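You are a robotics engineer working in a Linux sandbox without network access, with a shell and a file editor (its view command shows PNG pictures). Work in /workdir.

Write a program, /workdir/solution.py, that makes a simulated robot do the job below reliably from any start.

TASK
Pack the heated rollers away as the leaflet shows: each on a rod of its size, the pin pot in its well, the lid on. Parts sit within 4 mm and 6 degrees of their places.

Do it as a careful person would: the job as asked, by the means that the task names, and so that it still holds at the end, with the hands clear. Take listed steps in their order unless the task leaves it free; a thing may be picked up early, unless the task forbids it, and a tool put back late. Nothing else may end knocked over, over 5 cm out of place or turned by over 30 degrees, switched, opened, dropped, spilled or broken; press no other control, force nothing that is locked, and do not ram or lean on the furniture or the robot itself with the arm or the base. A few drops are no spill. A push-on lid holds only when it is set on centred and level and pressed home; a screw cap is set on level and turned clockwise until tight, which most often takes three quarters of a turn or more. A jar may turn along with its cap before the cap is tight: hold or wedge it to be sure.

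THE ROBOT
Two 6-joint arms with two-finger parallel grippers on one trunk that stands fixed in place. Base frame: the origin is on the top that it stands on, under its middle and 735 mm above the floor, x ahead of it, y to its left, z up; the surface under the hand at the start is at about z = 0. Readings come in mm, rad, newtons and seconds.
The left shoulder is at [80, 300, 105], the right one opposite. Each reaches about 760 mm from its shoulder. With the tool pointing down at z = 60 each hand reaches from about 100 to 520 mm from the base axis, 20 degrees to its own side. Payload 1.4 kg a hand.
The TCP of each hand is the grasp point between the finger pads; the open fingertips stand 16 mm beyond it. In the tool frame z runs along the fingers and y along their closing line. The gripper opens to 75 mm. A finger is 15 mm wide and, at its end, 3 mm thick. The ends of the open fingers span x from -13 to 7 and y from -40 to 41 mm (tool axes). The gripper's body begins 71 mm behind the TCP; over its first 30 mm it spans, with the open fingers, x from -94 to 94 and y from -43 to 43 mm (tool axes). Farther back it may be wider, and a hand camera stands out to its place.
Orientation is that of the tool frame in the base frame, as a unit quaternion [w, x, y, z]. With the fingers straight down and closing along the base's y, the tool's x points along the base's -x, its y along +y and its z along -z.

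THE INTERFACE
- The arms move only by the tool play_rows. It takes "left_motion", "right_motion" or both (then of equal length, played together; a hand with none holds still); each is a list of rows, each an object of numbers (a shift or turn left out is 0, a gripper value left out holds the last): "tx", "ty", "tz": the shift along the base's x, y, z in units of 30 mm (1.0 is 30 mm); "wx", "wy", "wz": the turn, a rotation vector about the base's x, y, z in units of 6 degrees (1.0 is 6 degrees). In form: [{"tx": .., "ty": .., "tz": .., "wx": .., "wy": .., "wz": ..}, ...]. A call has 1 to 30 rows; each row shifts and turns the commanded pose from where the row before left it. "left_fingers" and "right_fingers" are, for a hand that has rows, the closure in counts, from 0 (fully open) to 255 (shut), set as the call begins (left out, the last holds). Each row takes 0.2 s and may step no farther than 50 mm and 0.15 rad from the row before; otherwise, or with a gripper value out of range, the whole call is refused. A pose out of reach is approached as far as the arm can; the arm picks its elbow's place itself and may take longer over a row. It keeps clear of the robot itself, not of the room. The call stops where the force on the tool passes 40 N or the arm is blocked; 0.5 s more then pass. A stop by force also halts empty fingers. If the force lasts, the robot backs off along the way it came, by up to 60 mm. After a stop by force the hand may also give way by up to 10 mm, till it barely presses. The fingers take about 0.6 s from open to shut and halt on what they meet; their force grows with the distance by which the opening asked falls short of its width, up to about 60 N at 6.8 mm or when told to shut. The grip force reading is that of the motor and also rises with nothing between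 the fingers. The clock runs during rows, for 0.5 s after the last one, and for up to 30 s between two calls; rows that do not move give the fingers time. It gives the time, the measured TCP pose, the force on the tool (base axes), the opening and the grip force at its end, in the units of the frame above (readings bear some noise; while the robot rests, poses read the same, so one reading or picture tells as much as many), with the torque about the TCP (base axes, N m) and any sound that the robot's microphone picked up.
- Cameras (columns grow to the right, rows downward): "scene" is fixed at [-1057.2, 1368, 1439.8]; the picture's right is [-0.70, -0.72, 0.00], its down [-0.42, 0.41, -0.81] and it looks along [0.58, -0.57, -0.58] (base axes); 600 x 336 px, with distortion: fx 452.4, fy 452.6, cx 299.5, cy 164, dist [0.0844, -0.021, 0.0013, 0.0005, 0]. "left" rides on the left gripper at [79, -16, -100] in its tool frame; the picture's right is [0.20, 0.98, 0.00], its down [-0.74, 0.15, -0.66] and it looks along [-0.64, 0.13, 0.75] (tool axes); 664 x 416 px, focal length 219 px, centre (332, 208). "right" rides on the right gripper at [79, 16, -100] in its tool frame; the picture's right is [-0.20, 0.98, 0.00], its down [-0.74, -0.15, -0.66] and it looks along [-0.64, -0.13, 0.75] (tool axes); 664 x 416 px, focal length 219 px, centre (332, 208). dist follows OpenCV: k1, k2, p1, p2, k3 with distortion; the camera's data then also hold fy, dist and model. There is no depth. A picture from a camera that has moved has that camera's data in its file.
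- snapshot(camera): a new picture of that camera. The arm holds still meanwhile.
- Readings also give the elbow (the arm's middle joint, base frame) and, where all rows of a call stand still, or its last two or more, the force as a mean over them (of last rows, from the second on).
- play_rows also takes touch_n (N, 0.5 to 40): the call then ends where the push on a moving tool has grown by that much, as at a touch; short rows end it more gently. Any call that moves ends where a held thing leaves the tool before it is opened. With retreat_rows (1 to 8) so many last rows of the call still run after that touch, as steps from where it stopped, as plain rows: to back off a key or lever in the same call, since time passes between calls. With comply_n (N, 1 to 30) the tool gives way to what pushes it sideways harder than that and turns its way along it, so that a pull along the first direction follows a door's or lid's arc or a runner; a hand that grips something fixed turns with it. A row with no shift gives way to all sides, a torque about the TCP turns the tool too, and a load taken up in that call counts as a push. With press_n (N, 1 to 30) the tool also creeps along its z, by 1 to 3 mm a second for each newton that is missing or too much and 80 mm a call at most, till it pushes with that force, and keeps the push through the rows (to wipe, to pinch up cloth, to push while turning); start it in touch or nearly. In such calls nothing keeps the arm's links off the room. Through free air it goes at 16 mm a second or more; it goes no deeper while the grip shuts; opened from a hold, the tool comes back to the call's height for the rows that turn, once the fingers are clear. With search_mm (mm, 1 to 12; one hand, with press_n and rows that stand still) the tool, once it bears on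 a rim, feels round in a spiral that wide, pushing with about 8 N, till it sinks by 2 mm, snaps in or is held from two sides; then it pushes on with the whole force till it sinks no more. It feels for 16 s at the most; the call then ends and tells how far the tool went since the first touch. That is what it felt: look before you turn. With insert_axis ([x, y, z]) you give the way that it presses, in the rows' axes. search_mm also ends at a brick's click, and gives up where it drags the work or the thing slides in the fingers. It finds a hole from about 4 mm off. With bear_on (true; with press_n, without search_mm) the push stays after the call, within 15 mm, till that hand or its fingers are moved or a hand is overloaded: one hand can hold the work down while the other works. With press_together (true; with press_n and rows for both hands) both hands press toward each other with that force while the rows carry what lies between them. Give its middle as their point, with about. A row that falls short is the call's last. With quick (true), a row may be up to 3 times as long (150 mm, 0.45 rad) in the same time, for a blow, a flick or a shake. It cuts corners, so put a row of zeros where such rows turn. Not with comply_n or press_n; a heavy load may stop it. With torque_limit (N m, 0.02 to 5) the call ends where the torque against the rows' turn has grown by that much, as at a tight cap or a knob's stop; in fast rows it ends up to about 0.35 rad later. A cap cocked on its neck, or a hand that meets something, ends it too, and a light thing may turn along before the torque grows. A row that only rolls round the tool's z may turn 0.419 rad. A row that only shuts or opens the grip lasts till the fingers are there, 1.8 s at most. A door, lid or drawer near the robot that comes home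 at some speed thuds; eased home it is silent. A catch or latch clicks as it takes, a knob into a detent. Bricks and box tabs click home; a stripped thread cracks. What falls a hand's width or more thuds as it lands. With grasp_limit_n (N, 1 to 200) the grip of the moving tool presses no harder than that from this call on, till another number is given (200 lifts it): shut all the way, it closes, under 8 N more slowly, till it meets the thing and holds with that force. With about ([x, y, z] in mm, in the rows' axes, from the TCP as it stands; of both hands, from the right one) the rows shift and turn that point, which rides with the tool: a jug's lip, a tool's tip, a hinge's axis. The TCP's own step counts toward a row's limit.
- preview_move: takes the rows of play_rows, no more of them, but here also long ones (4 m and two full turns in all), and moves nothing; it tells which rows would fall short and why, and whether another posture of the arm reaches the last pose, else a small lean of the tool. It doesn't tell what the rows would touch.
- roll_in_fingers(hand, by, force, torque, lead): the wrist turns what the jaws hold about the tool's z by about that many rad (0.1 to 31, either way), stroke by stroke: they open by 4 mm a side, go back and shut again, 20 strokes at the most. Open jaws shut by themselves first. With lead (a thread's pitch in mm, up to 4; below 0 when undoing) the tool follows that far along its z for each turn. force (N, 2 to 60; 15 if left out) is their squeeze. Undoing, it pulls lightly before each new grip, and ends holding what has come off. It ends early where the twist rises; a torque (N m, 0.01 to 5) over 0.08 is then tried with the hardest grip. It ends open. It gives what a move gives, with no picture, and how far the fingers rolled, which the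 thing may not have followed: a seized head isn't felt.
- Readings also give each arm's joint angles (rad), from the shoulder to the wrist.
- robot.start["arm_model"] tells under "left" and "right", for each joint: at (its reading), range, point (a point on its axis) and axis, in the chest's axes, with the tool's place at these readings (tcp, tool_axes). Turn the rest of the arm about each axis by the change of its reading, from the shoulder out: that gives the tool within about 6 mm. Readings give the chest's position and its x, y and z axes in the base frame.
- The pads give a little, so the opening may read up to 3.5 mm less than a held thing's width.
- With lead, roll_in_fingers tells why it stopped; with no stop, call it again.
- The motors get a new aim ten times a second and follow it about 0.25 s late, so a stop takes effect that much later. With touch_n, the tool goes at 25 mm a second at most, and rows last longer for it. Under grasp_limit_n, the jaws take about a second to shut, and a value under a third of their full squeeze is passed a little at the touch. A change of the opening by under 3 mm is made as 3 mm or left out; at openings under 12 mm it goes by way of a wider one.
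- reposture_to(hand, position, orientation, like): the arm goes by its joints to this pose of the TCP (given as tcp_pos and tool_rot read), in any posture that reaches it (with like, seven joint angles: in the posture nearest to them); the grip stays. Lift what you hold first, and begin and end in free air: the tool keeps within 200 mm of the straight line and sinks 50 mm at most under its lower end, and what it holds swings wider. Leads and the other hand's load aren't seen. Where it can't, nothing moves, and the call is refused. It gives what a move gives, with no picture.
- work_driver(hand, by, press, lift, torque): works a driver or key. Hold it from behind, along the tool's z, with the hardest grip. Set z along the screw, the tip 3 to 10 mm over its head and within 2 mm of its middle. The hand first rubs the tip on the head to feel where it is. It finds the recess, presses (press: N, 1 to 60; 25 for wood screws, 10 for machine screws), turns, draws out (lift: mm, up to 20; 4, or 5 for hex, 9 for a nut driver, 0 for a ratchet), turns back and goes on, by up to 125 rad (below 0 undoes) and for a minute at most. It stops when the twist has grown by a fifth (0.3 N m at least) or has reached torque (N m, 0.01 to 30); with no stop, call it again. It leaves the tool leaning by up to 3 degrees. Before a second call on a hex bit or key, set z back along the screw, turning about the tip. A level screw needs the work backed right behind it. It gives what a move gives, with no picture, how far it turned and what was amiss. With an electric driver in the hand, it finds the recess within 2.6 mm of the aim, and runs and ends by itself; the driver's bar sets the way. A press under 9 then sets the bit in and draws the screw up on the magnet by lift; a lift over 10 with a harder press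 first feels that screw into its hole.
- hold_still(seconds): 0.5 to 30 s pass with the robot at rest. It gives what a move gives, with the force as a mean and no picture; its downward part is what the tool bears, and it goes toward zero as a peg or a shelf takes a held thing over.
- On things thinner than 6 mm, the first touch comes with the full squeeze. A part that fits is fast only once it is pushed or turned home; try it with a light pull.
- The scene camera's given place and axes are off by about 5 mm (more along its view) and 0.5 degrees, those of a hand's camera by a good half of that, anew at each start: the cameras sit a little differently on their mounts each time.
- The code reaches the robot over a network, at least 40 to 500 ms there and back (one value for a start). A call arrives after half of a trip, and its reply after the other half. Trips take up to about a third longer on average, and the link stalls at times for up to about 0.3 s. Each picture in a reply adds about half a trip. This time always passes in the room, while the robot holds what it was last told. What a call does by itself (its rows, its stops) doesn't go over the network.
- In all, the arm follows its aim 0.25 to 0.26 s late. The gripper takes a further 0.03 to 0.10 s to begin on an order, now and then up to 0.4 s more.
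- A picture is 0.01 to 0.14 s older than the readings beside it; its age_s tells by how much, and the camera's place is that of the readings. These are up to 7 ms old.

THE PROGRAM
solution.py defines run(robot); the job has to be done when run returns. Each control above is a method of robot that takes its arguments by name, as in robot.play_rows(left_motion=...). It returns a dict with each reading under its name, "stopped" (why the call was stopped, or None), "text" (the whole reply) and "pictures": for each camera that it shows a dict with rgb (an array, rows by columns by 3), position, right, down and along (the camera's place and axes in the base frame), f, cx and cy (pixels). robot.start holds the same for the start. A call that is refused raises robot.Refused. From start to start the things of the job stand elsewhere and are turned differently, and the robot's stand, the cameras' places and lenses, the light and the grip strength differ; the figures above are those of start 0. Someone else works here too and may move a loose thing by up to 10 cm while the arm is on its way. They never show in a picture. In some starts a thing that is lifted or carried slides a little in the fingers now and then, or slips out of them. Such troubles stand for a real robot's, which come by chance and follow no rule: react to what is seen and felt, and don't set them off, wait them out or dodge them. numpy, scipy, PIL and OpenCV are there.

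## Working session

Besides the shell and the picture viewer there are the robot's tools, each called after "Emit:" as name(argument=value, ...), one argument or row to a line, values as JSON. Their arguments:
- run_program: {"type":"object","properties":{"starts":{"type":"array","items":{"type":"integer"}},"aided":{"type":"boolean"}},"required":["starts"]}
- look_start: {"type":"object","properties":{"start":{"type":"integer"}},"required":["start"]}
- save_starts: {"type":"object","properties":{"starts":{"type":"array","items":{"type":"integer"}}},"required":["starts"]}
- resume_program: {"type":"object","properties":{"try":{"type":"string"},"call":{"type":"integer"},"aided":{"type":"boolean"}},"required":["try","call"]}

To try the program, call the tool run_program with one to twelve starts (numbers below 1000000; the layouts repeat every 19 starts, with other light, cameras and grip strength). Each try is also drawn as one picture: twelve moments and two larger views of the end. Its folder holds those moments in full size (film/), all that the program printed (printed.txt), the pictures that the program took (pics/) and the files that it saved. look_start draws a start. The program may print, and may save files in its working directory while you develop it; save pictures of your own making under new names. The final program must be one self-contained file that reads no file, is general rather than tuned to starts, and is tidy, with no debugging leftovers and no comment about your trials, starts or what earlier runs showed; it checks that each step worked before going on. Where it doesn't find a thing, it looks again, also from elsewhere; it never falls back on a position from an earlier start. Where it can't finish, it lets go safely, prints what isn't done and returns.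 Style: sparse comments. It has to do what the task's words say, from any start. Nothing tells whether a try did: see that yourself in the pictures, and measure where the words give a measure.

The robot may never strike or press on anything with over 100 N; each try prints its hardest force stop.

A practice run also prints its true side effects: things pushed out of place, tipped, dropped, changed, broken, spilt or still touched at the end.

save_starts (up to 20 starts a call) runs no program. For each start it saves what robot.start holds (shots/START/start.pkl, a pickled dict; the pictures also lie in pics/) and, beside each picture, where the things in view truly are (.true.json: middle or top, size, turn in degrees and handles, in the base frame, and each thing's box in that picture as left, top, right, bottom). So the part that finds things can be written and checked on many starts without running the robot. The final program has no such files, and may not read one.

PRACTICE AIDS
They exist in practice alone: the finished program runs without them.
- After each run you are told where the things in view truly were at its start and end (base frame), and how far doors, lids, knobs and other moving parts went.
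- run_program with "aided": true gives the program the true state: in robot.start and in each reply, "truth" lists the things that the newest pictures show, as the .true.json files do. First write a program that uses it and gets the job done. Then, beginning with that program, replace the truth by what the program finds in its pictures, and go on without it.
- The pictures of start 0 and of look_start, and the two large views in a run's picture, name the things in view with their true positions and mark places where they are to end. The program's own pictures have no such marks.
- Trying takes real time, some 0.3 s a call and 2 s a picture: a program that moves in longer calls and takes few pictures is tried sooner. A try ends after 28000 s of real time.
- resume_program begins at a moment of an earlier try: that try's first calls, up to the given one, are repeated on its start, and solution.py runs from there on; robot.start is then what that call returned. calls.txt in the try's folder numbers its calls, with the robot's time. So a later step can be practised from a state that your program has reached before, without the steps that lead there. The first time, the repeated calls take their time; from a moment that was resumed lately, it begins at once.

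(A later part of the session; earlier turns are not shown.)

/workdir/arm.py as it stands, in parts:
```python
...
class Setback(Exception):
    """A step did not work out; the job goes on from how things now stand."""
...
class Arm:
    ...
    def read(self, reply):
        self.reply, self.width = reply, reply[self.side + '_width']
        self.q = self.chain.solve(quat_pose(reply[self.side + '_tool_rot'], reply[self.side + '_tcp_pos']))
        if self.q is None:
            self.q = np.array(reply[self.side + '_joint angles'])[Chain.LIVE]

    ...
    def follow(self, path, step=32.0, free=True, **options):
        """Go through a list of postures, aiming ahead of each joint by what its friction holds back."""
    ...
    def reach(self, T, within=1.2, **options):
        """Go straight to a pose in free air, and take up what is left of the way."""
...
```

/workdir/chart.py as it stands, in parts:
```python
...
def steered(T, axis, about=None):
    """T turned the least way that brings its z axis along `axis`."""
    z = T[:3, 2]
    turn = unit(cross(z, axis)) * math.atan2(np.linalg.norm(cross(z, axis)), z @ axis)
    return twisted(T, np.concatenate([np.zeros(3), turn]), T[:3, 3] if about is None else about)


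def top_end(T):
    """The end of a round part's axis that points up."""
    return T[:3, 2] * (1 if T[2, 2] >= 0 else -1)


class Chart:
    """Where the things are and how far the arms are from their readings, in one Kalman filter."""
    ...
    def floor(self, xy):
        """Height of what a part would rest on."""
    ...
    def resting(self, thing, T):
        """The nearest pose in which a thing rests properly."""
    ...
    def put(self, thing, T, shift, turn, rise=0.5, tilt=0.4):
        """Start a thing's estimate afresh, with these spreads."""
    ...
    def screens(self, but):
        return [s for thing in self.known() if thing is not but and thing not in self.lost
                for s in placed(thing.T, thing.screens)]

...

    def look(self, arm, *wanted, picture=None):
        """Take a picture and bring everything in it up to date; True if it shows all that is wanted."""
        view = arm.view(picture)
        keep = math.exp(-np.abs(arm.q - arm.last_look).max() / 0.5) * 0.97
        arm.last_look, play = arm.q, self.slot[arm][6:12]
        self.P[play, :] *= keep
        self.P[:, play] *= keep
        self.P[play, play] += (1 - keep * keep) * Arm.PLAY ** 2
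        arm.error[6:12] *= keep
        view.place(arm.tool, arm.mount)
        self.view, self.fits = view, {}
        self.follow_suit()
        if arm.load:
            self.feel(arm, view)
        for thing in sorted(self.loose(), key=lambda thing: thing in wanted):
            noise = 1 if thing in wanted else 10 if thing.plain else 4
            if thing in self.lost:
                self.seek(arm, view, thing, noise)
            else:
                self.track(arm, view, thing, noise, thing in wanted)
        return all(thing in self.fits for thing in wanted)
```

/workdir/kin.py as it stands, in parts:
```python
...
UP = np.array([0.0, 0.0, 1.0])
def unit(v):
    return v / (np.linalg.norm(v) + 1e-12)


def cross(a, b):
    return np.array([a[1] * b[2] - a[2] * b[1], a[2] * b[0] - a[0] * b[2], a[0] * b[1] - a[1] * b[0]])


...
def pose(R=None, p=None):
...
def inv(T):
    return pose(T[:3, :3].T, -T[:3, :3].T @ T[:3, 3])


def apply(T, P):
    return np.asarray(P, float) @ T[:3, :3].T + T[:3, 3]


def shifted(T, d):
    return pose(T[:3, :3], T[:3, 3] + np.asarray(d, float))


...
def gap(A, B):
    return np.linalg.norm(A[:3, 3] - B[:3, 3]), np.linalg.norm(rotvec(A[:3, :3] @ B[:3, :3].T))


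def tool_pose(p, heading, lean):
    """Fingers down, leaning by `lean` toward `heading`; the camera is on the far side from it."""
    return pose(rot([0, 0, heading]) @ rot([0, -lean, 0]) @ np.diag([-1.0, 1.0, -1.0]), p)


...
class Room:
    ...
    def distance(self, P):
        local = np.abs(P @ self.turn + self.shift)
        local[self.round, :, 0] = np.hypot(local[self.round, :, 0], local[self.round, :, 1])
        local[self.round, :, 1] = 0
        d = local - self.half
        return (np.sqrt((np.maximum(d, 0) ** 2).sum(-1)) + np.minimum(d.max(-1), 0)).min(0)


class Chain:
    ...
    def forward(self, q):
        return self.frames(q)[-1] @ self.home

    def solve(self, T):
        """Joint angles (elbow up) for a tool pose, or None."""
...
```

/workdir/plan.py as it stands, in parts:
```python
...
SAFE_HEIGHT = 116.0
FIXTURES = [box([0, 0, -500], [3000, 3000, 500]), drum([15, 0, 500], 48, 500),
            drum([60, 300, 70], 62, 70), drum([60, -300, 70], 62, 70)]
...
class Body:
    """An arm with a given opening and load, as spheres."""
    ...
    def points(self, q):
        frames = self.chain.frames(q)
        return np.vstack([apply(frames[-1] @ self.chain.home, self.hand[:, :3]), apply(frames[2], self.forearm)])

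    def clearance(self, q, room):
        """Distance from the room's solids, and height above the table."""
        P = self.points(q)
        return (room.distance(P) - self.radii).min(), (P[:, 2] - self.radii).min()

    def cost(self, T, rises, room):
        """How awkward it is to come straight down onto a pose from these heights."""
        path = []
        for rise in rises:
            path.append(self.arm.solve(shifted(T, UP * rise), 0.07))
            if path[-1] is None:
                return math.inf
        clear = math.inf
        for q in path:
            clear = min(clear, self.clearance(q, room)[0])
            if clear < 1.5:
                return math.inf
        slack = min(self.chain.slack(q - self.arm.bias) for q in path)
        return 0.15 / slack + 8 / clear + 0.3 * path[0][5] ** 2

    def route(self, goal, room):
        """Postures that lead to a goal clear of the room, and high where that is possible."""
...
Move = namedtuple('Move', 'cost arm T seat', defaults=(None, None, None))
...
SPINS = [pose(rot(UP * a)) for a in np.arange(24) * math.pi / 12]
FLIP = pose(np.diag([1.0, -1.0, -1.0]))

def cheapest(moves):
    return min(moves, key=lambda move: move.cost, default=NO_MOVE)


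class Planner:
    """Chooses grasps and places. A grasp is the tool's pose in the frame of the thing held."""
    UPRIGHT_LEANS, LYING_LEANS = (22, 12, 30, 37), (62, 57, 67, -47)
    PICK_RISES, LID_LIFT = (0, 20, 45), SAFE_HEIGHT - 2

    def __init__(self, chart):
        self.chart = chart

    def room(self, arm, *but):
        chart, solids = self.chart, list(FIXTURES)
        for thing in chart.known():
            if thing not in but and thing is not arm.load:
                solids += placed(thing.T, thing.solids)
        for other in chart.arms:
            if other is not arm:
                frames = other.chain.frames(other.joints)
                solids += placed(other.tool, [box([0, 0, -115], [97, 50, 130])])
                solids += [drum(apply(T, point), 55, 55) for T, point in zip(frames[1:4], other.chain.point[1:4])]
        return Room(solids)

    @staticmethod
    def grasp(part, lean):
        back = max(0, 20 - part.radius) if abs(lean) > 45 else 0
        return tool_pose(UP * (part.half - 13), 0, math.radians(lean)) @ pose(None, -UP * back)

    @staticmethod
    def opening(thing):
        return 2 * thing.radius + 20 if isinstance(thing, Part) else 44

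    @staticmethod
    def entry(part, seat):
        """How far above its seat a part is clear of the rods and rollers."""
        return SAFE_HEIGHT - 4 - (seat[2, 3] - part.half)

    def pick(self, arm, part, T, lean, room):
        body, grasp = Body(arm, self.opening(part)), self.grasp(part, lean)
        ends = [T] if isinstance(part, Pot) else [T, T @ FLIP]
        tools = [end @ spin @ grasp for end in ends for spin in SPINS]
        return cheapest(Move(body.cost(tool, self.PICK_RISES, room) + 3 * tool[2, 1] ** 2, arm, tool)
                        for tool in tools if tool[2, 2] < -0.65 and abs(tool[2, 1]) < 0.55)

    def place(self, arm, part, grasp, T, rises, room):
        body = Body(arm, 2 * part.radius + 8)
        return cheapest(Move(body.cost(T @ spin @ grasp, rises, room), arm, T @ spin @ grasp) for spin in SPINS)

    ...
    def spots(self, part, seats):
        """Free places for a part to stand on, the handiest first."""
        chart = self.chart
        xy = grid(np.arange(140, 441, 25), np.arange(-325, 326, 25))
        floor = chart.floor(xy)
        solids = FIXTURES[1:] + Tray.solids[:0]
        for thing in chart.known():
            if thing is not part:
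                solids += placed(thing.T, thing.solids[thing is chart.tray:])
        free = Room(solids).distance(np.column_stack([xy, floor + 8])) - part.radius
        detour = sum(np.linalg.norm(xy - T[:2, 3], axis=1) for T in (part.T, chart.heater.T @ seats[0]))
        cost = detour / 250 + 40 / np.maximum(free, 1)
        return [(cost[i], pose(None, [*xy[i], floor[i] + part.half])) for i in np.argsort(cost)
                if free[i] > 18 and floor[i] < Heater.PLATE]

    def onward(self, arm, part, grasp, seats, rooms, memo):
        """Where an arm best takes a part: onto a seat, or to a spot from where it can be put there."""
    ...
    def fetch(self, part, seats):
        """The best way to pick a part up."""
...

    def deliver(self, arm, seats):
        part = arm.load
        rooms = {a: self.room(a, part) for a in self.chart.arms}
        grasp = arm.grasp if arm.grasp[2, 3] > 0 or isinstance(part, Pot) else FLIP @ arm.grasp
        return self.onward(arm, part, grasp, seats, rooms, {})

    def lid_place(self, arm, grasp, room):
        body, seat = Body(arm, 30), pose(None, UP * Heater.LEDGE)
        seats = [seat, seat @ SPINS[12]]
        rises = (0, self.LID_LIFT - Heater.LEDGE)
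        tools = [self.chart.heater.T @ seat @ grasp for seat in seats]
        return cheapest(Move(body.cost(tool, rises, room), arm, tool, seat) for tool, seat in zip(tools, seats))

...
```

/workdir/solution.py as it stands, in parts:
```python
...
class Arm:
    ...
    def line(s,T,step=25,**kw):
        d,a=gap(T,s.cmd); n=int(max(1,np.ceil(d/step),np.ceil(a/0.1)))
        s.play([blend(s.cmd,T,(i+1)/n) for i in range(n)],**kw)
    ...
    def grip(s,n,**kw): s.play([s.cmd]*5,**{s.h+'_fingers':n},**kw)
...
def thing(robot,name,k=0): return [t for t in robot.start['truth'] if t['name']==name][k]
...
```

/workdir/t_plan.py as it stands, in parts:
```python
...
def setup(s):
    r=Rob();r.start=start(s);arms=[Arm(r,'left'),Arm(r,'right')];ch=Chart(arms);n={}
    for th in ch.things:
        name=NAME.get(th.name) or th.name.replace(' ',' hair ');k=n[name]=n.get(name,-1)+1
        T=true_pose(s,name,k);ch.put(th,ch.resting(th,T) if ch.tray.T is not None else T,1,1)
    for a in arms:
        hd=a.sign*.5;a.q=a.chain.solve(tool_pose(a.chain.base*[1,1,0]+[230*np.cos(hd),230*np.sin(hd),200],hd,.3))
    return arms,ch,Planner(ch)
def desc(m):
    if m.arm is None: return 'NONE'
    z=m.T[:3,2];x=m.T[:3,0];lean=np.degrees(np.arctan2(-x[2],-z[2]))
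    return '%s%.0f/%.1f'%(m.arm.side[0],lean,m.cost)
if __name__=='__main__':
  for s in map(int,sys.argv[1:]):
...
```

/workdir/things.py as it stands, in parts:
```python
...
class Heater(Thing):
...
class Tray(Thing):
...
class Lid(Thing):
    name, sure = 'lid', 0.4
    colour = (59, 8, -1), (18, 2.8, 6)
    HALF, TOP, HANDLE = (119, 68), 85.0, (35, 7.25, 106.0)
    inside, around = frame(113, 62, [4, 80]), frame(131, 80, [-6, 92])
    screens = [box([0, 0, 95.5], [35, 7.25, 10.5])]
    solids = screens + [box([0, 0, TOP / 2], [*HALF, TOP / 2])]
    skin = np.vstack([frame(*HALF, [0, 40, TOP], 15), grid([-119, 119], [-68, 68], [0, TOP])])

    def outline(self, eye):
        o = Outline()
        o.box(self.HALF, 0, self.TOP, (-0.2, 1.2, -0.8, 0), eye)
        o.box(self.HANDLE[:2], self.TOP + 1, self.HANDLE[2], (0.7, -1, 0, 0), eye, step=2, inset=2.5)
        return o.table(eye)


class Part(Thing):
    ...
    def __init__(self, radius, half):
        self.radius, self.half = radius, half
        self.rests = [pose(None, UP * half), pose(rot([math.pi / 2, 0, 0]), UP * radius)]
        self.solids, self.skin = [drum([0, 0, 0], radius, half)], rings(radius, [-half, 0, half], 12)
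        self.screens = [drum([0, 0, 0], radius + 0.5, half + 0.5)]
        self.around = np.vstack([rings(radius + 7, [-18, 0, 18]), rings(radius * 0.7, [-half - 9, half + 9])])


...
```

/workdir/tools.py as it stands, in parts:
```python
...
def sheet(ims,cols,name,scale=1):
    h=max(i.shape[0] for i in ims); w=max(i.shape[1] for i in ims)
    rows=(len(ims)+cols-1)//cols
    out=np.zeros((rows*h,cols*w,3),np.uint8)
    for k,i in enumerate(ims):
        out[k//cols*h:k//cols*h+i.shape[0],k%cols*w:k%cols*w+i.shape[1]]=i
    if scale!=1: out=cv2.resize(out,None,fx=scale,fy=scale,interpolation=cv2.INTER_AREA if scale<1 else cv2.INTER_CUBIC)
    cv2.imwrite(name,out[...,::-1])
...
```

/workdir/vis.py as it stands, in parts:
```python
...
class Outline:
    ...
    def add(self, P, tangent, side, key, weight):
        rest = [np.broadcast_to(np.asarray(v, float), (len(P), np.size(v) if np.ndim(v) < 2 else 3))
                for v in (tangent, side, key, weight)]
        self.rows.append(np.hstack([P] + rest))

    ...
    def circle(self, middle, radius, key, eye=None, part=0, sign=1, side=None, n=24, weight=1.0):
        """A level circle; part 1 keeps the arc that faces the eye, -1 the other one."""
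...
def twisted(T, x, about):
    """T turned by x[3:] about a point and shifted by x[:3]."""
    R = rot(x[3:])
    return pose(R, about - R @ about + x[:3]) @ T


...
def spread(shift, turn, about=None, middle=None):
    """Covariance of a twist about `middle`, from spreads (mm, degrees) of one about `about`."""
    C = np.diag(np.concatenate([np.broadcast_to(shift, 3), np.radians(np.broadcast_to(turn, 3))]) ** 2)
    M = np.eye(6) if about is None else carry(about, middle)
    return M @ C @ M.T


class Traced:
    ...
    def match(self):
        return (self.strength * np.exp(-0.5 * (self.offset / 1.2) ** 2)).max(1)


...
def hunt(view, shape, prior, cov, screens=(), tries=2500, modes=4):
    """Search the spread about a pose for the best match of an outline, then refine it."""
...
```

```bash
cd /workdir; python - <<'E'
s=open('plan.py').read()
s=s.replace('''    def cost(self, T, rises, room):
        """How awkward it is to come straight down onto a pose from these heights."""
        path = []
        for rise in rises:
            path.append(self.arm.solve(shifted(T, UP * rise), 0.07))
''','''    def cost(self, poses, room):
        """How awkward it is to take these poses."""
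        path = []
        for T in poses:
            path.append(self.arm.solve(T, 0.06))
''')
s=s.replace("body.cost(tool, self.PICK_RISES, room)","body.cost(above(tool, self.RISES), room)")
s=s.replace("body.cost(T @ spin @ grasp, rises, room)","body.cost(above(T @ spin @ grasp, rises), room)")
s=s.replace("self.PICK_RISES","self.RISES").replace("    PICK_RISES, LID_LIFT = (0, 20, 45), SAFE_HEIGHT - 2\n","    RISES, LID_RISES = (0, 20, 45), (0, 10, 25, 40, 58, 76)\n")
s=s.replace("def cheapest(","def above(T, rises):\n    return [shifted(T, UP * rise) for rise in rises]\n\n\ndef cheapest(")
s=s.replace("solids = FIXTURES[1:] + Tray.solids[:0]","solids = FIXTURES[1:]")
a=s.index("    def lid_place(")
s=s[:a]+'''    def lid_way(self, arm, T, grasp, rises):
        """Tool poses that hold the lid this high over a pose, its far side tipped up as the reach needs; the least tip."""
        axis = T[:3, 0] * (1 if (T[:3, 3] - arm.chain.base) @ T[:3, 1] > 0 else -1)
        tip, tips, poses = 0.0, [], []
        for rise in rises:
            while True:
                tipped = twisted(T, np.concatenate([UP * Lid.HALF[1] * math.sin(tip), axis * tip]), T[:3, 3])
                tool = shifted(tipped @ grasp, UP * rise)
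                if tip > 0.65 or arm.solve(tool, 0.065) is not None:
                    break
                tip += 0.025
            tips.append(tip)
            poses.append(tool)
        return poses, tips[0]

    def lid_place(self, arm, grasp, room):
        body, moves = Body(arm, 30), []
        for spin in SPINS[::12]:
            seat = shifted(spin, UP * Heater.LEDGE)
            poses, tip = self.lid_way(arm, self.chart.heater.T @ seat, grasp, self.LID_RISES)
            if tip < 0.2:
                moves.append(Move(body.cost(poses, room) + 60 * tip + gap(poses[0], poses[-1])[1], arm, poses[-1], seat))
        return cheapest(moves)

    def lid_fetch(self):
        lid, moves = self.chart.lid, []
        for arm in self.chart.arms:
            body, room = Body(arm, self.opening(lid)), self.room(arm, lid)
            for lean in range(-30, 41, 5):
                grasp = tool_pose(UP * (Lid.TOP + 17.5), 0, math.radians(lean))
                then = self.lid_place(arm, grasp, room).cost + ((lean - 10) / 15) ** 2
                for spin in SPINS[::12]:
                    poses, tip = self.lid_way(arm, lid.T @ spin, grasp, (0, 30, 60))
                    if tip < 0.2:
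                        moves.append(Move(body.cost(poses, room) + 40 * tip + then, arm, poses[0]))
        return cheapest(moves)
'''
open('plan.py','w').write(s)
E
cat > job.py <<'E'
from plan import *
#--

# ---------------------------------------------------------------- the job

# Places to look from: side, bearing (degrees, outward), distance from the arm's foot, height, lean.
FIRST_VIEWS = [('left', -35, 230, 195, 12), ('left', -35, 330, 215, 20), ('left', 25, 220, 195, 10),
               ('right', -50, 300, 210, 20), ('right', -15, 190, 190, 8)]
MORE_VIEWS = [(side, bearing, *stance) for side in ('left', 'right') for bearing in (-72, -45, -15, 20, 55)
              for stance in ((200, 190, 8), (370, 205, 22))]
REST = (32, 230, 215, 18)
GRIP_N = {'pin pot': 18, 'lid': 35}


class Job:
    def __init__(self, robot):
        self.arms = {side: Arm(robot, side) for side in ('left', 'right')}
        self.chart = Chart(list(self.arms.values()))
        self.planner = Planner(self.chart)
        self.seats = {size + ' roller': [pose(None, [x, y, Heater.PLATE + 31]) for y in (31, -31)]
                      for size, (x, _) in Heater.RODS.items()}
        self.seats['pin pot'] = [pose(None, [*Heater.WELL, Heater.PLATE + 27])]

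    # Moving about

    @staticmethod
    def stance(arm, bearing, distance, z, lean):
        heading = math.radians(bearing) * arm.sign
        place = arm.chain.base[:2] + distance * np.array([math.cos(heading), math.sin(heading)])
        return tool_pose([*place, z], heading, math.radians(lean))

    def travel(self, arm, T):
        goal = arm.solve(T, 0.0)
        if goal is None:
            raise Setback(f'the {arm.side} arm does not reach that far')
        body = Body(arm, arm.width, arm.load, arm.grasp if arm.load else None)
        self.expect(arm, arm.follow(body.route(goal, self.planner.room(arm))))

    def expect(self, arm, done=True):
        """Make sure that a move ended as planned and that the load is still held."""
        if arm.load and arm.width < arm.load.girth - 7:
            thing, arm.load = arm.load, None
            thing.T = self.chart.resting(thing, arm.tool @ arm.mount @ arm.held)
            self.chart.lost.add(thing)
            raise Setback(f'the {thing.name} is not in the fingers')
        if not done:
            raise Setback(f'the {arm.side} arm was stopped: {arm.reply["stopped"] or "out of reach"}')

    def withdraw(self, arm, height=60):
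        """Go straight up, as far as the arm reaches."""
        for rise in range(height, 0, -5):
            if arm.solve(shifted(arm.tool, UP * rise)) is not None:
                return arm.line(shifted(arm.tool, UP * rise), step=12)
        return True

    def rest(self, arm):
        T = self.stance(arm, *REST)
        if gap(arm.tool, T)[0] > 25:
            self.travel(arm, T)

    def take_turn(self, arm):
        for other in self.arms.values():
            if other is not arm:
                self.rest(other)

    # Looking

    def need(self, arm, *things):
        """Look, and look once more if need be, for things that have to be in view."""
        self.expect(arm)
        if not (self.chart.look(arm, *things) or self.chart.look(arm, *things)):
            missing = [thing.name for thing in things if thing not in self.chart.fits]
            raise Setback(f'the {" and the ".join(missing)} cannot be seen where expected')

    def look_from(self, side, *stance):
        arm = self.arms[side]
        self.take_turn(arm)
        self.travel(arm, self.stance(arm, *stance))
        self.chart.look(arm)

    def survey(self):
        for arm in self.arms.values():
            arm.line(twisted(arm.tool, np.array([-20, 0, 70, 0, -0.35, 0]), arm.tool[:3, 3]))
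        for view in FIRST_VIEWS:
            self.look_from(*view)

    def search(self):
        """Look from more and more places until all that is lost is found."""
        views = list(MORE_VIEWS)
        while views and (lost := [thing for thing in self.chart.things if thing in self.chart.lost and not thing.plain]):
            if lost[0].T is not None:
                views.sort(key=lambda v: gap(self.stance(self.arms[v[0]], *v[1:]), lost[0].T)[0])
            try:
                self.look_from(*views.pop(0))
            except Setback as setback:
                print(setback)

    # Handling

    def pick(self, move, thing):
        arm, chart = move.arm, self.chart
        grasp, planned = inv(thing.T) @ move.T, thing.T
        self.take_turn(arm)
        arm.grip(Planner.opening(thing))
        self.travel(arm, self.over(arm, move.T))
        self.need(arm, thing)
        T = self.carried_along(thing, planned) @ grasp
        if gap(T, move.T)[0] > 20 or gap(T, move.T)[1] > 0.3:
            raise Setback(f'the {thing.name} is not where it was')
        arm.reach(self.over(arm, T, 30), step=15)
        self.need(arm, thing)
        T = self.carried_along(thing, planned) @ grasp
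        if Body(arm, arm.width).clearance(arm.chain.solve(T), self.planner.room(arm, thing))[0] < -1:
            raise Setback(f'there is no room to take the {thing.name}')
        self.expect(arm, arm.reach(T, step=5, touch_n=14))
        arm.held = inv(arm.tool @ arm.mount) @ thing.T
        arm.grip(0, GRIP_N.get(thing.name, 25))
        if not -5 < arm.width - thing.girth < 4:
            self.release(arm, thing)
            raise Setback(f'the fingers missed the {thing.name}')
        arm.load = thing
        self.expect(arm, self.withdraw(arm, 40))
        self.need(arm, thing)

    @staticmethod
    def carried_along(thing, planned):
        """A thing's present pose, chosen among its like poses to be nearest to the planned one."""
        if isinstance(thing, Part):
            axis = thing.T[:3, 2] * (1 if thing.T[:3, 2] @ planned[:3, 2] > 0 else -1)
            return pose(steered(planned, axis)[:3, :3], thing.T[:3, 3])
        return min((thing.T @ spin for spin in SPINS[::12]), key=lambda T: gap(T, planned)[1])

    @staticmethod
    def over(arm, T, rise=45):
        """The pose that far above T, leaning outward if the reach needs it."""
        axis = cross(unit((T[:3, 3] - arm.chain.base) * [1, 1, 0]), UP)
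        for tip in np.arange(0, 0.5, 0.03):
            high = twisted(T, np.concatenate([UP * rise, axis * tip]), T[:3, 3])
            if arm.solve(high, 0.05) is not None:
                break
        return high

    def release(self, arm, thing):
        arm.grip(thing.girth + 10)
        arm.load = None
        self.withdraw(arm, 45)

    @staticmethod
    def upright(arm, place):
        """The tool pose that holds its part upright with its middle at a place."""
        T = arm.tool @ arm.mount @ arm.held
        return pose(steered(T, UP * np.sign(T[2, 2]))[:3, :3], place) @ arm.grasp

    def set_down(self, move):
        arm, part, chart = move.arm, move.arm.load, self.chart
        spot = (move.T @ inv(self.planner.held(arm)))[:3, 3]
        self.take_turn(arm)
        self.travel(arm, shifted(move.T, UP * 45))
        self.need(arm, part)
        arm.reach(self.upright(arm, spot + UP * 16), step=10)
        self.need(arm, part)
        spot[2] = chart.floor(spot[:2]) + part.half
        if self.planner.room(arm).distance(spot + UP * 20 + part.skin).min() < 4:
            raise Setback(f'the place for the {part.name} is not free')
        self.expect(arm, arm.line(self.upright(arm, spot + UP * 6), step=4))
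        arm.line(self.upright(arm, spot - UP * 5), step=2, free=False, touch_n=5)
        self.expect(arm)
        chart.put(part, chart.resting(part, arm.tool @ arm.mount @ arm.held), 3, 1)
        self.release(arm, part)
        self.need(arm, part)

    def offset(self, arm, seat):
        """Where the lower end of the held part is, from where it ends up on its seat; and its tilt."""
        part = arm.load
        axis = top_end(part.T)
        return part.T[:3, 3] + (UP - axis) * part.half - (self.chart.heater.T @ seat)[:3, 3], math.acos(min(axis[2], 1))

    def centre(self, arm, seat, rise):
        """Bring the held part to hang upright over its seat, by eye."""
        for _ in range(6):
            self.expect(arm, arm.line(self.upright(arm, (self.chart.heater.T @ seat)[:3, 3] + UP * rise), step=10))
            self.need(arm, self.chart.heater, arm.load)
            away, tilt = self.offset(arm, seat)
            if math.hypot(*away[:2]) < 0.7 and tilt < 0.03:
                break

    def insert(self, move):
        arm, part, seat, heater = move.arm, move.arm.load, move.seat, self.chart.heater
        rim = (Heater.WELL_TOP if isinstance(part, Pot) else Heater.ROD_TOP) - Heater.PLATE
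        entry, planned = Planner.entry(part, seat), heater.T @ seat
        self.take_turn(arm)
        self.travel(arm, shifted(move.T, UP * entry))
        self.need(arm, heater, part)
        if gap(heater.T @ seat, planned)[0] > 20:
            raise Setback('the heater is not where it was')
        if entry > rim + 25:
            self.centre(arm, seat, entry)
        for _ in range(4):
            self.centre(arm, seat, rim + 5)
            arm.line(self.upright(arm, (heater.T @ seat)[:3, 3] + UP * (rim - 9)), step=2, free=False, touch_n=12)
            self.need(arm, heater, part)
            away, _ = self.offset(arm, seat)
            if away[2] < rim - 4 and math.hypot(*away[:2]) < 3:
                break
            self.expect(arm, self.withdraw(arm, 15))
        else:
            raise Setback(f'the {part.name} does not go in')
        arm.line(self.upright(arm, (heater.T @ seat)[:3, 3] - UP), step=4, free=False, touch_n=12)
        self.expect(arm)
        part.seat = seat
        self.release(arm, part)
        self.confirm(arm, part)

    def confirm(self, arm, thing):
        """Look whether a thing that was let go sits on its seat."""
        self.need(arm, self.chart.heater)
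        if not self.chart.seated(thing):
            thing.seat = None
            self.chart.lost.add(thing)
            raise Setback(f'the {thing.name} does not sit in its place')

    def cover(self, arm):
        chart, lid, heater = self.chart, self.chart.lid, self.chart.heater
        move = self.planner.lid_place(arm, arm.grasp, self.planner.room(arm))
        if move.cost == math.inf:
            raise Setback('the lid cannot be brought over the heater')
        planned = heater.T
        self.take_turn(arm)
        self.travel(arm, move.T)

        def way(*rises):
            return self.planner.lid_way(arm, heater.T @ move.seat, arm.grasp, rises)[0]

        self.need(arm, heater, lid)
        if gap(heater.T, planned)[0] > 20:
            raise Setback('the heater is not where it was')
        for rise in (76, 58, 40, 25):
            self.expect(arm, arm.line(way(rise)[0], step=6, touch_n=14))
        for _ in range(5):
            self.expect(arm, arm.line(way(11)[0], step=4))
            self.need(arm, heater, lid)
            if np.abs(apply(lid.T, lid.skin) - apply(way(11)[0] @ inv(arm.grasp), lid.skin)).max() < 1.3:
                break
        arm.line(shifted(way(0)[0], -UP * 4), step=2, free=False, touch_n=10)
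        self.need(arm, heater, lid)
        lid.seat = move.seat
        self.release(arm, lid)
        self.confirm(arm, lid)

    # The order of work

    def missing(self):
        things = self.chart.parts + [self.chart.lid]
        return [thing for thing in things if thing.seat is None]

    def advance(self):
        """Do the next step that the state of things calls for."""
        chart = self.chart
        self.search()
        if chart.heater in chart.lost:
            raise Setback('the heater cannot be found')
        holder = next((arm for arm in self.arms.values() if arm.load), None)
        name = holder.load.name if holder else self.missing()[0].name
        if name == 'lid':
            return self.cover(holder) if holder else self.pick(self.feasible(self.planner.lid_fetch(), name), chart.lid)
        seats = [s for s in self.seats[name] if not any(part.seat is s for part in chart.parts)]
        if holder:
            move = self.feasible(self.planner.deliver(holder, seats), name)
            return self.set_down(move) if move.seat is None else self.insert(move)
        parts = [part for part in self.missing() if part.name == name and part not in chart.lost]
        for part in sorted(parts, key=lambda part: -abs(part.T[2, 2])):
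            move = self.planner.fetch(part, seats)
            if move.cost < math.inf:
                return self.pick(move, part)
        raise Setback(f'no {name} can be taken')

    @staticmethod
    def feasible(move, name):
        if move.cost == math.inf:
            raise Setback(f'there is no way to move the {name}')
        return move

    def recover(self):
        for arm in self.arms.values():
            if Body(arm, arm.width, arm.load, arm.grasp if arm.load else None).points(arm.joints)[:, 2].min() < SAFE_HEIGHT - 8:
                self.withdraw(arm)

    def run(self):
        self.survey()
        setbacks = 0
        while self.missing() and setbacks < 6:
            try:
                self.advance()
            except Setback as setback:
                print(setback)
                setbacks += 1
                self.recover()
        for arm in self.arms.values():
            self.rest(arm)
        print('Not done:', [thing.name for thing in self.missing()])


def run(robot):
    Job(robot).run()
E
python - <<'E'
s=open('plan.py').read()
s=s.replace('''    def deliver(self, arm, seats):
        part = arm.load
        rooms = {a: self.room(a, part) for a in self.chart.arms}
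        grasp = arm.grasp if arm.grasp[2, 3] > 0 or isinstance(part, Pot) else FLIP @ arm.grasp
        return self.onward(arm, part, grasp, seats, rooms, {})
''','''    @staticmethod
    def held(arm):
        """The grasp on a part, with the end that is held as its top."""
        return arm.grasp if arm.grasp[2, 3] > 0 or isinstance(arm.load, Pot) else FLIP @ arm.grasp

    def deliver(self, arm, seats):
        rooms = {a: self.room(a, arm.load) for a in self.chart.arms}
        return self.onward(arm, arm.load, self.held(arm), seats, rooms, {})
''')
open('plan.py','w').write(s)
t=open('things.py').read()
t=t.replace("self.radius, self.half = radius, half","self.radius, self.half, self.girth = radius, half, 2 * radius").replace("name, sure = 'lid', 0.4","name, sure, girth = 'lid', 0.4, 14.5")
open('things.py','w').write(t)
s=open('chart.py').read()
s=s.replace('''    def look(self,''','''    def seated(self, thing):
        """Whether the last picture shows a thing on its seat."""
        fit = hunt(self.view, thing.outline, thing.T, spread([2, 2, 7], [3, 3, 2]), self.screens(thing))
        self.fits[thing] = fit
        if fit.score < thing.sure:
            return False
        return gap(fit.T, thing.T)[0] < 4.5 and fit.T[2, 2] > math.cos(0.1)

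    def look(self,''')
open('chart.py','w').write(s)
E
cat > dbg.py <<'E'

import pickle,copy,time,sys,io,builtins
np.set_printoptions(suppress=True,linewidth=200,precision=1)
LOG=[];TXT=[]
NAME={'heater':'roller heater','tray':'roller tray','leaflet':'roller leaflet','lid':'roller heater lid','pin pot':'hair pin pot'}
def note(*a): TXT.append(' '.join(map(str,a)))
def print(*a):
    note('!!',*a); builtins.print('#%d'%len(LOG),*a)
class Spy:
    def __init__(s,r): s.r=r;s.start=r.start;s.Refused=r.Refused;s.truth=None;s.pic=None
    def snapshot(s,**k):
        r=s.r.snapshot(**k);s.truth=r.get('truth');s.pic=r['pictures'][k['camera']];return r
    def __getattr__(s,n): return getattr(s.r,n)
def tpos(truth,th):
    c=[np.array(t['centre']) for t in truth or [] if t['name']==(NAME.get(th.name) or th.name.replace(' ',' hair '))]
    return min(c,key=lambda c:np.linalg.norm(c-th.T[:3,3])) if c else None
_look=Chart.look
def look(self,arm,*wanted,picture=None):
    state=dict(P=self.P.copy(),err=[a.error.copy() for a in self.arms],q=[a.q.copy() for a in self.arms],last=[a.last_look for a in self.arms],width=arm.width,
        T=[t.T for t in self.things],seat=[t.seat for t in self.things],lost=[t in self.lost for t in self.things],bracket=[a.bracket for a in self.arms],
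        load=[self.things.index(a.load) if a.load else None for a in self.arms],held=[a.held for a in self.arms],wanted=[self.things.index(t) for t in wanted])
    t=time.time();r=_look(self,arm,*wanted,picture=picture);spy=arm.robot
    LOG.append(dict(hand=arm.side,state=state,pic={k:v for k,v in spy.pic.items() if k!='rgb'},truth=spy.truth,fits=self.fits,tag=sys._getframe(2).f_code.co_name))
    s=''
    for th in wanted:
        if th in self.fits:
            c=tpos(spy.truth,th);s+=' %s %.2f/%d %s'%(th.name[:3],self.fits[th].score,self.fits[th].mass,th.T[:3,3])+('' if c is None else ' tru%s'%c)
            if th is arm.load:
                G=inv(arm.grasp);s+=' inhand %s %s'%(G[:3,3],np.degrees([np.arctan2(G[0,2],abs(G[2,2])),np.arcsin(G[1,2])]))
        else: s+=' %s MISSING'%th.name
    note('#%d'%(len(LOG)-1),LOG[-1]['tag'],arm.side[0],s,'LOST '+','.join(t.name[:3] for t in self.lost) if self.lost else '')
    return r
Chart.look=look
_play=Arm.play
def play(self,aims,**k):
    r=_play(self,aims,**k);f=sys._getframe(1);chain=[]
    while f and f.f_code.co_name not in('advance','run'): chain.append(f.f_code.co_name);f=f.f_back
    extra=[l for l in self.reply['text'].split('\n') if not l.startswith(('clock','left_','right_','chest','left joints','right joints','truth'))]
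    T=self.chain.forward(self.q)
    note('   ',self.side[0],'<'.join([c for c in chain if c not in('follow','line','wrapped')][:2]),len(aims),'err',T[:3,3]-aims[-1][:3,3],'F',np.array(self.reply[self.side+'_force']),'w',self.width,self.reply[self.side+'_grasp_force'],'t',self.reply['clock'],*[e[:200] for e in extra])
    return r
Arm.play=play
_off=Job.offset
def offset(self,arm,seat):
    r=_off(self,arm,seat);note('      away',r[0],'tilt %.1f'%np.degrees(r[1]));return r
Job.offset=offset
_seated=Chart.seated
def seated(self,th):
    r=_seated(self,th);f=self.fits.get(th);note('      seated',th.name,r,'%.2f'%f.score,None if f.T is None else (f.T[:3,3]-th.T[:3,3],round(np.degrees(np.arccos(min(1,f.T[2,2]))),1)));return r
Chart.seated=seated
def run(robot):
    try: Job(Spy(robot)).run()
    finally:
        for l in LOG: l['fits']={th.name:dict(T=f.T,uv=f.traced.uv,m=f.traced.match(),score=f.score) for th,f in l['fits'].items() if f.T is not None} if 0 else [dict(name=th.name,T=f.T,uv=f.traced.uv,m=f.traced.match(),score=f.score) for th,f in l['fits'].items() if f.T is not None]
        pickle.dump(LOG,open('log.pkl','wb'));open('log.txt','w').write('\n'.join(TXT)+'\n')
E
cat > build.sh <<'E'
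#!/bin/bash
cd /workdir
{ cat kin.py; for f in vis things arm chart plan job; do sed '1,/^#--/d' $f.py | sed '1i\\'; done; [ "$1" = dev ] && cat dbg.py; } > solution.py
python -c "import ast;ast.parse(open('/workdir/solution.py').read())"; wc -l solution.py
E
chmod +x build.sh; ./build.sh dev
cat > show.py <<'E'
from tools import *
import sys
def show(run,idx,cols=4,scale=.72,crop=None):
    L=load(run);ims=[]
    for i in idx:
        l=L[i];s=1 if crop is None else 2
        im=cv2.resize(l['pic']['rgb'],None,fx=s,fy=s,interpolation=cv2.INTER_CUBIC)
        for f in l['fits']:
            for uv,k in zip(f['uv'],f['m']): cv2.circle(im,tuple(int(v) for v in (uv+.5)*s),s-1,(0,255,0) if k>.4 else (255,0,0),-1)
        im=np.ascontiguousarray(im[::-1,::-1])
        if crop: im=np.ascontiguousarray(im[crop[1]*2:crop[3]*2,crop[0]*2:crop[2]*2])
        cv2.putText(im,'%d %s'%(i%len(L),l['tag']),(5,20),0,.7,(255,255,0),2);ims.append(im)
    sheet(ims,cols,'v/a.png',scale)
if __name__=='__main__':
    idx=eval(sys.argv[2])
    if len(sys.argv)>3: show(sys.argv[1],idx,min(len(idx),3),.8,(150,120,514,416))
    else: show(sys.argv[1],idx,min(len(idx),3),.8 if len(idx)>3 else 1)
E
python - <<'E'
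from t_plan import *
for s in range(19):
    arms,ch,pl=setup(s);print(s,desc(pl.lid_fetch()),end='; ')
E
```

```text
1670 solution.py
0 l5/5.5; 1 l20/2.1; 2 l20/2.0; 3 l10/4.2; 4 l25/2.7; 5 l15/4.2; 6 l20/2.8; 7 l15/5.1; 8 l15/4.7; 9 l20/4.0; 10 l20/2.6; 11 l10/3.8; 12 l25/2.6; 13 l20/4.7; 14 l20/2.8; 15 l15/5.1; 16 l20/4.0; 17 l20/4.3; 18 l15/4.9; 
```

Emit:
run_program(
  starts=[8],
  aided=true,
)

```text
start 8: the program ran to its end; ended at 98 s after 57 calls; force stops 0; side effects: roller large is still touched; picture: runs/007_start8/film.png
truly, at the start (base frame, mm): roller heater middle [322.0, 8.0, 48.0], turned -177.0 degrees; large hair roller middle [408.0, -194.0, 35.0], turned -90.0 degrees; large hair roller middle [276.0, -318.0, 22.0], turned -168.0 degrees; medium hair roller middle [406.0, -330.0, 35.0], turned -90.0 degrees; medium hair roller middle [334.0, -194.0, 35.0], turned -90.0 degrees; small hair roller middle [412.0, -262.0, 35.0], turned -90.0 degrees; small hair roller middle [264.0, -210.0, 17.0], turned -10.0 degrees; hair pin pot middle [344.0, -290.0, 31.0], turned -90.0 degrees; roller heater lid middle [295.0, 359.0, 53.0], turned -64.0 degrees; roller tray middle [338.0, -260.0, 8.0], turned -90.0 degrees; roller leaflet middle [627.0, -4.0, 133.0], turned -89.0 degrees
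truly, at the end (base frame, mm): roller heater middle [322.0, 8.0, 48.0], turned -177.0 degrees; large hair roller middle [405.0, -19.0, 75.0], turned -55.0 degrees; large hair roller middle [228.0, -416.0, 201.0], turned -112.0 degrees; medium hair roller middle [406.0, -330.0, 35.0], turned -90.0 degrees; medium hair roller middle [334.0, -194.0, 35.0], turned -90.0 degrees; small hair roller middle [412.0, -262.0, 35.0], turned -90.0 degrees; small hair roller middle [264.0, -210.0, 17.0], turned -10.0 degrees; hair pin pot middle [344.0, -290.0, 31.0], turned -90.0 degrees; roller heater lid middle [295.0, 359.0, 53.0], turned -64.0 degrees; roller tray middle [338.0, -260.0, 8.0], turned -90.0 degrees
#20 no free way for the right arm
#20 no free way for the right arm
#20 no free way for the right arm
#20 no free way for the right arm
#20 no free way for the right arm
#20 no free way for the right arm
#20 Not done: ['large roller', 'medium roller', 'medium roller', 'small roller', 'small roller', 'pin pot', 'lid']
```

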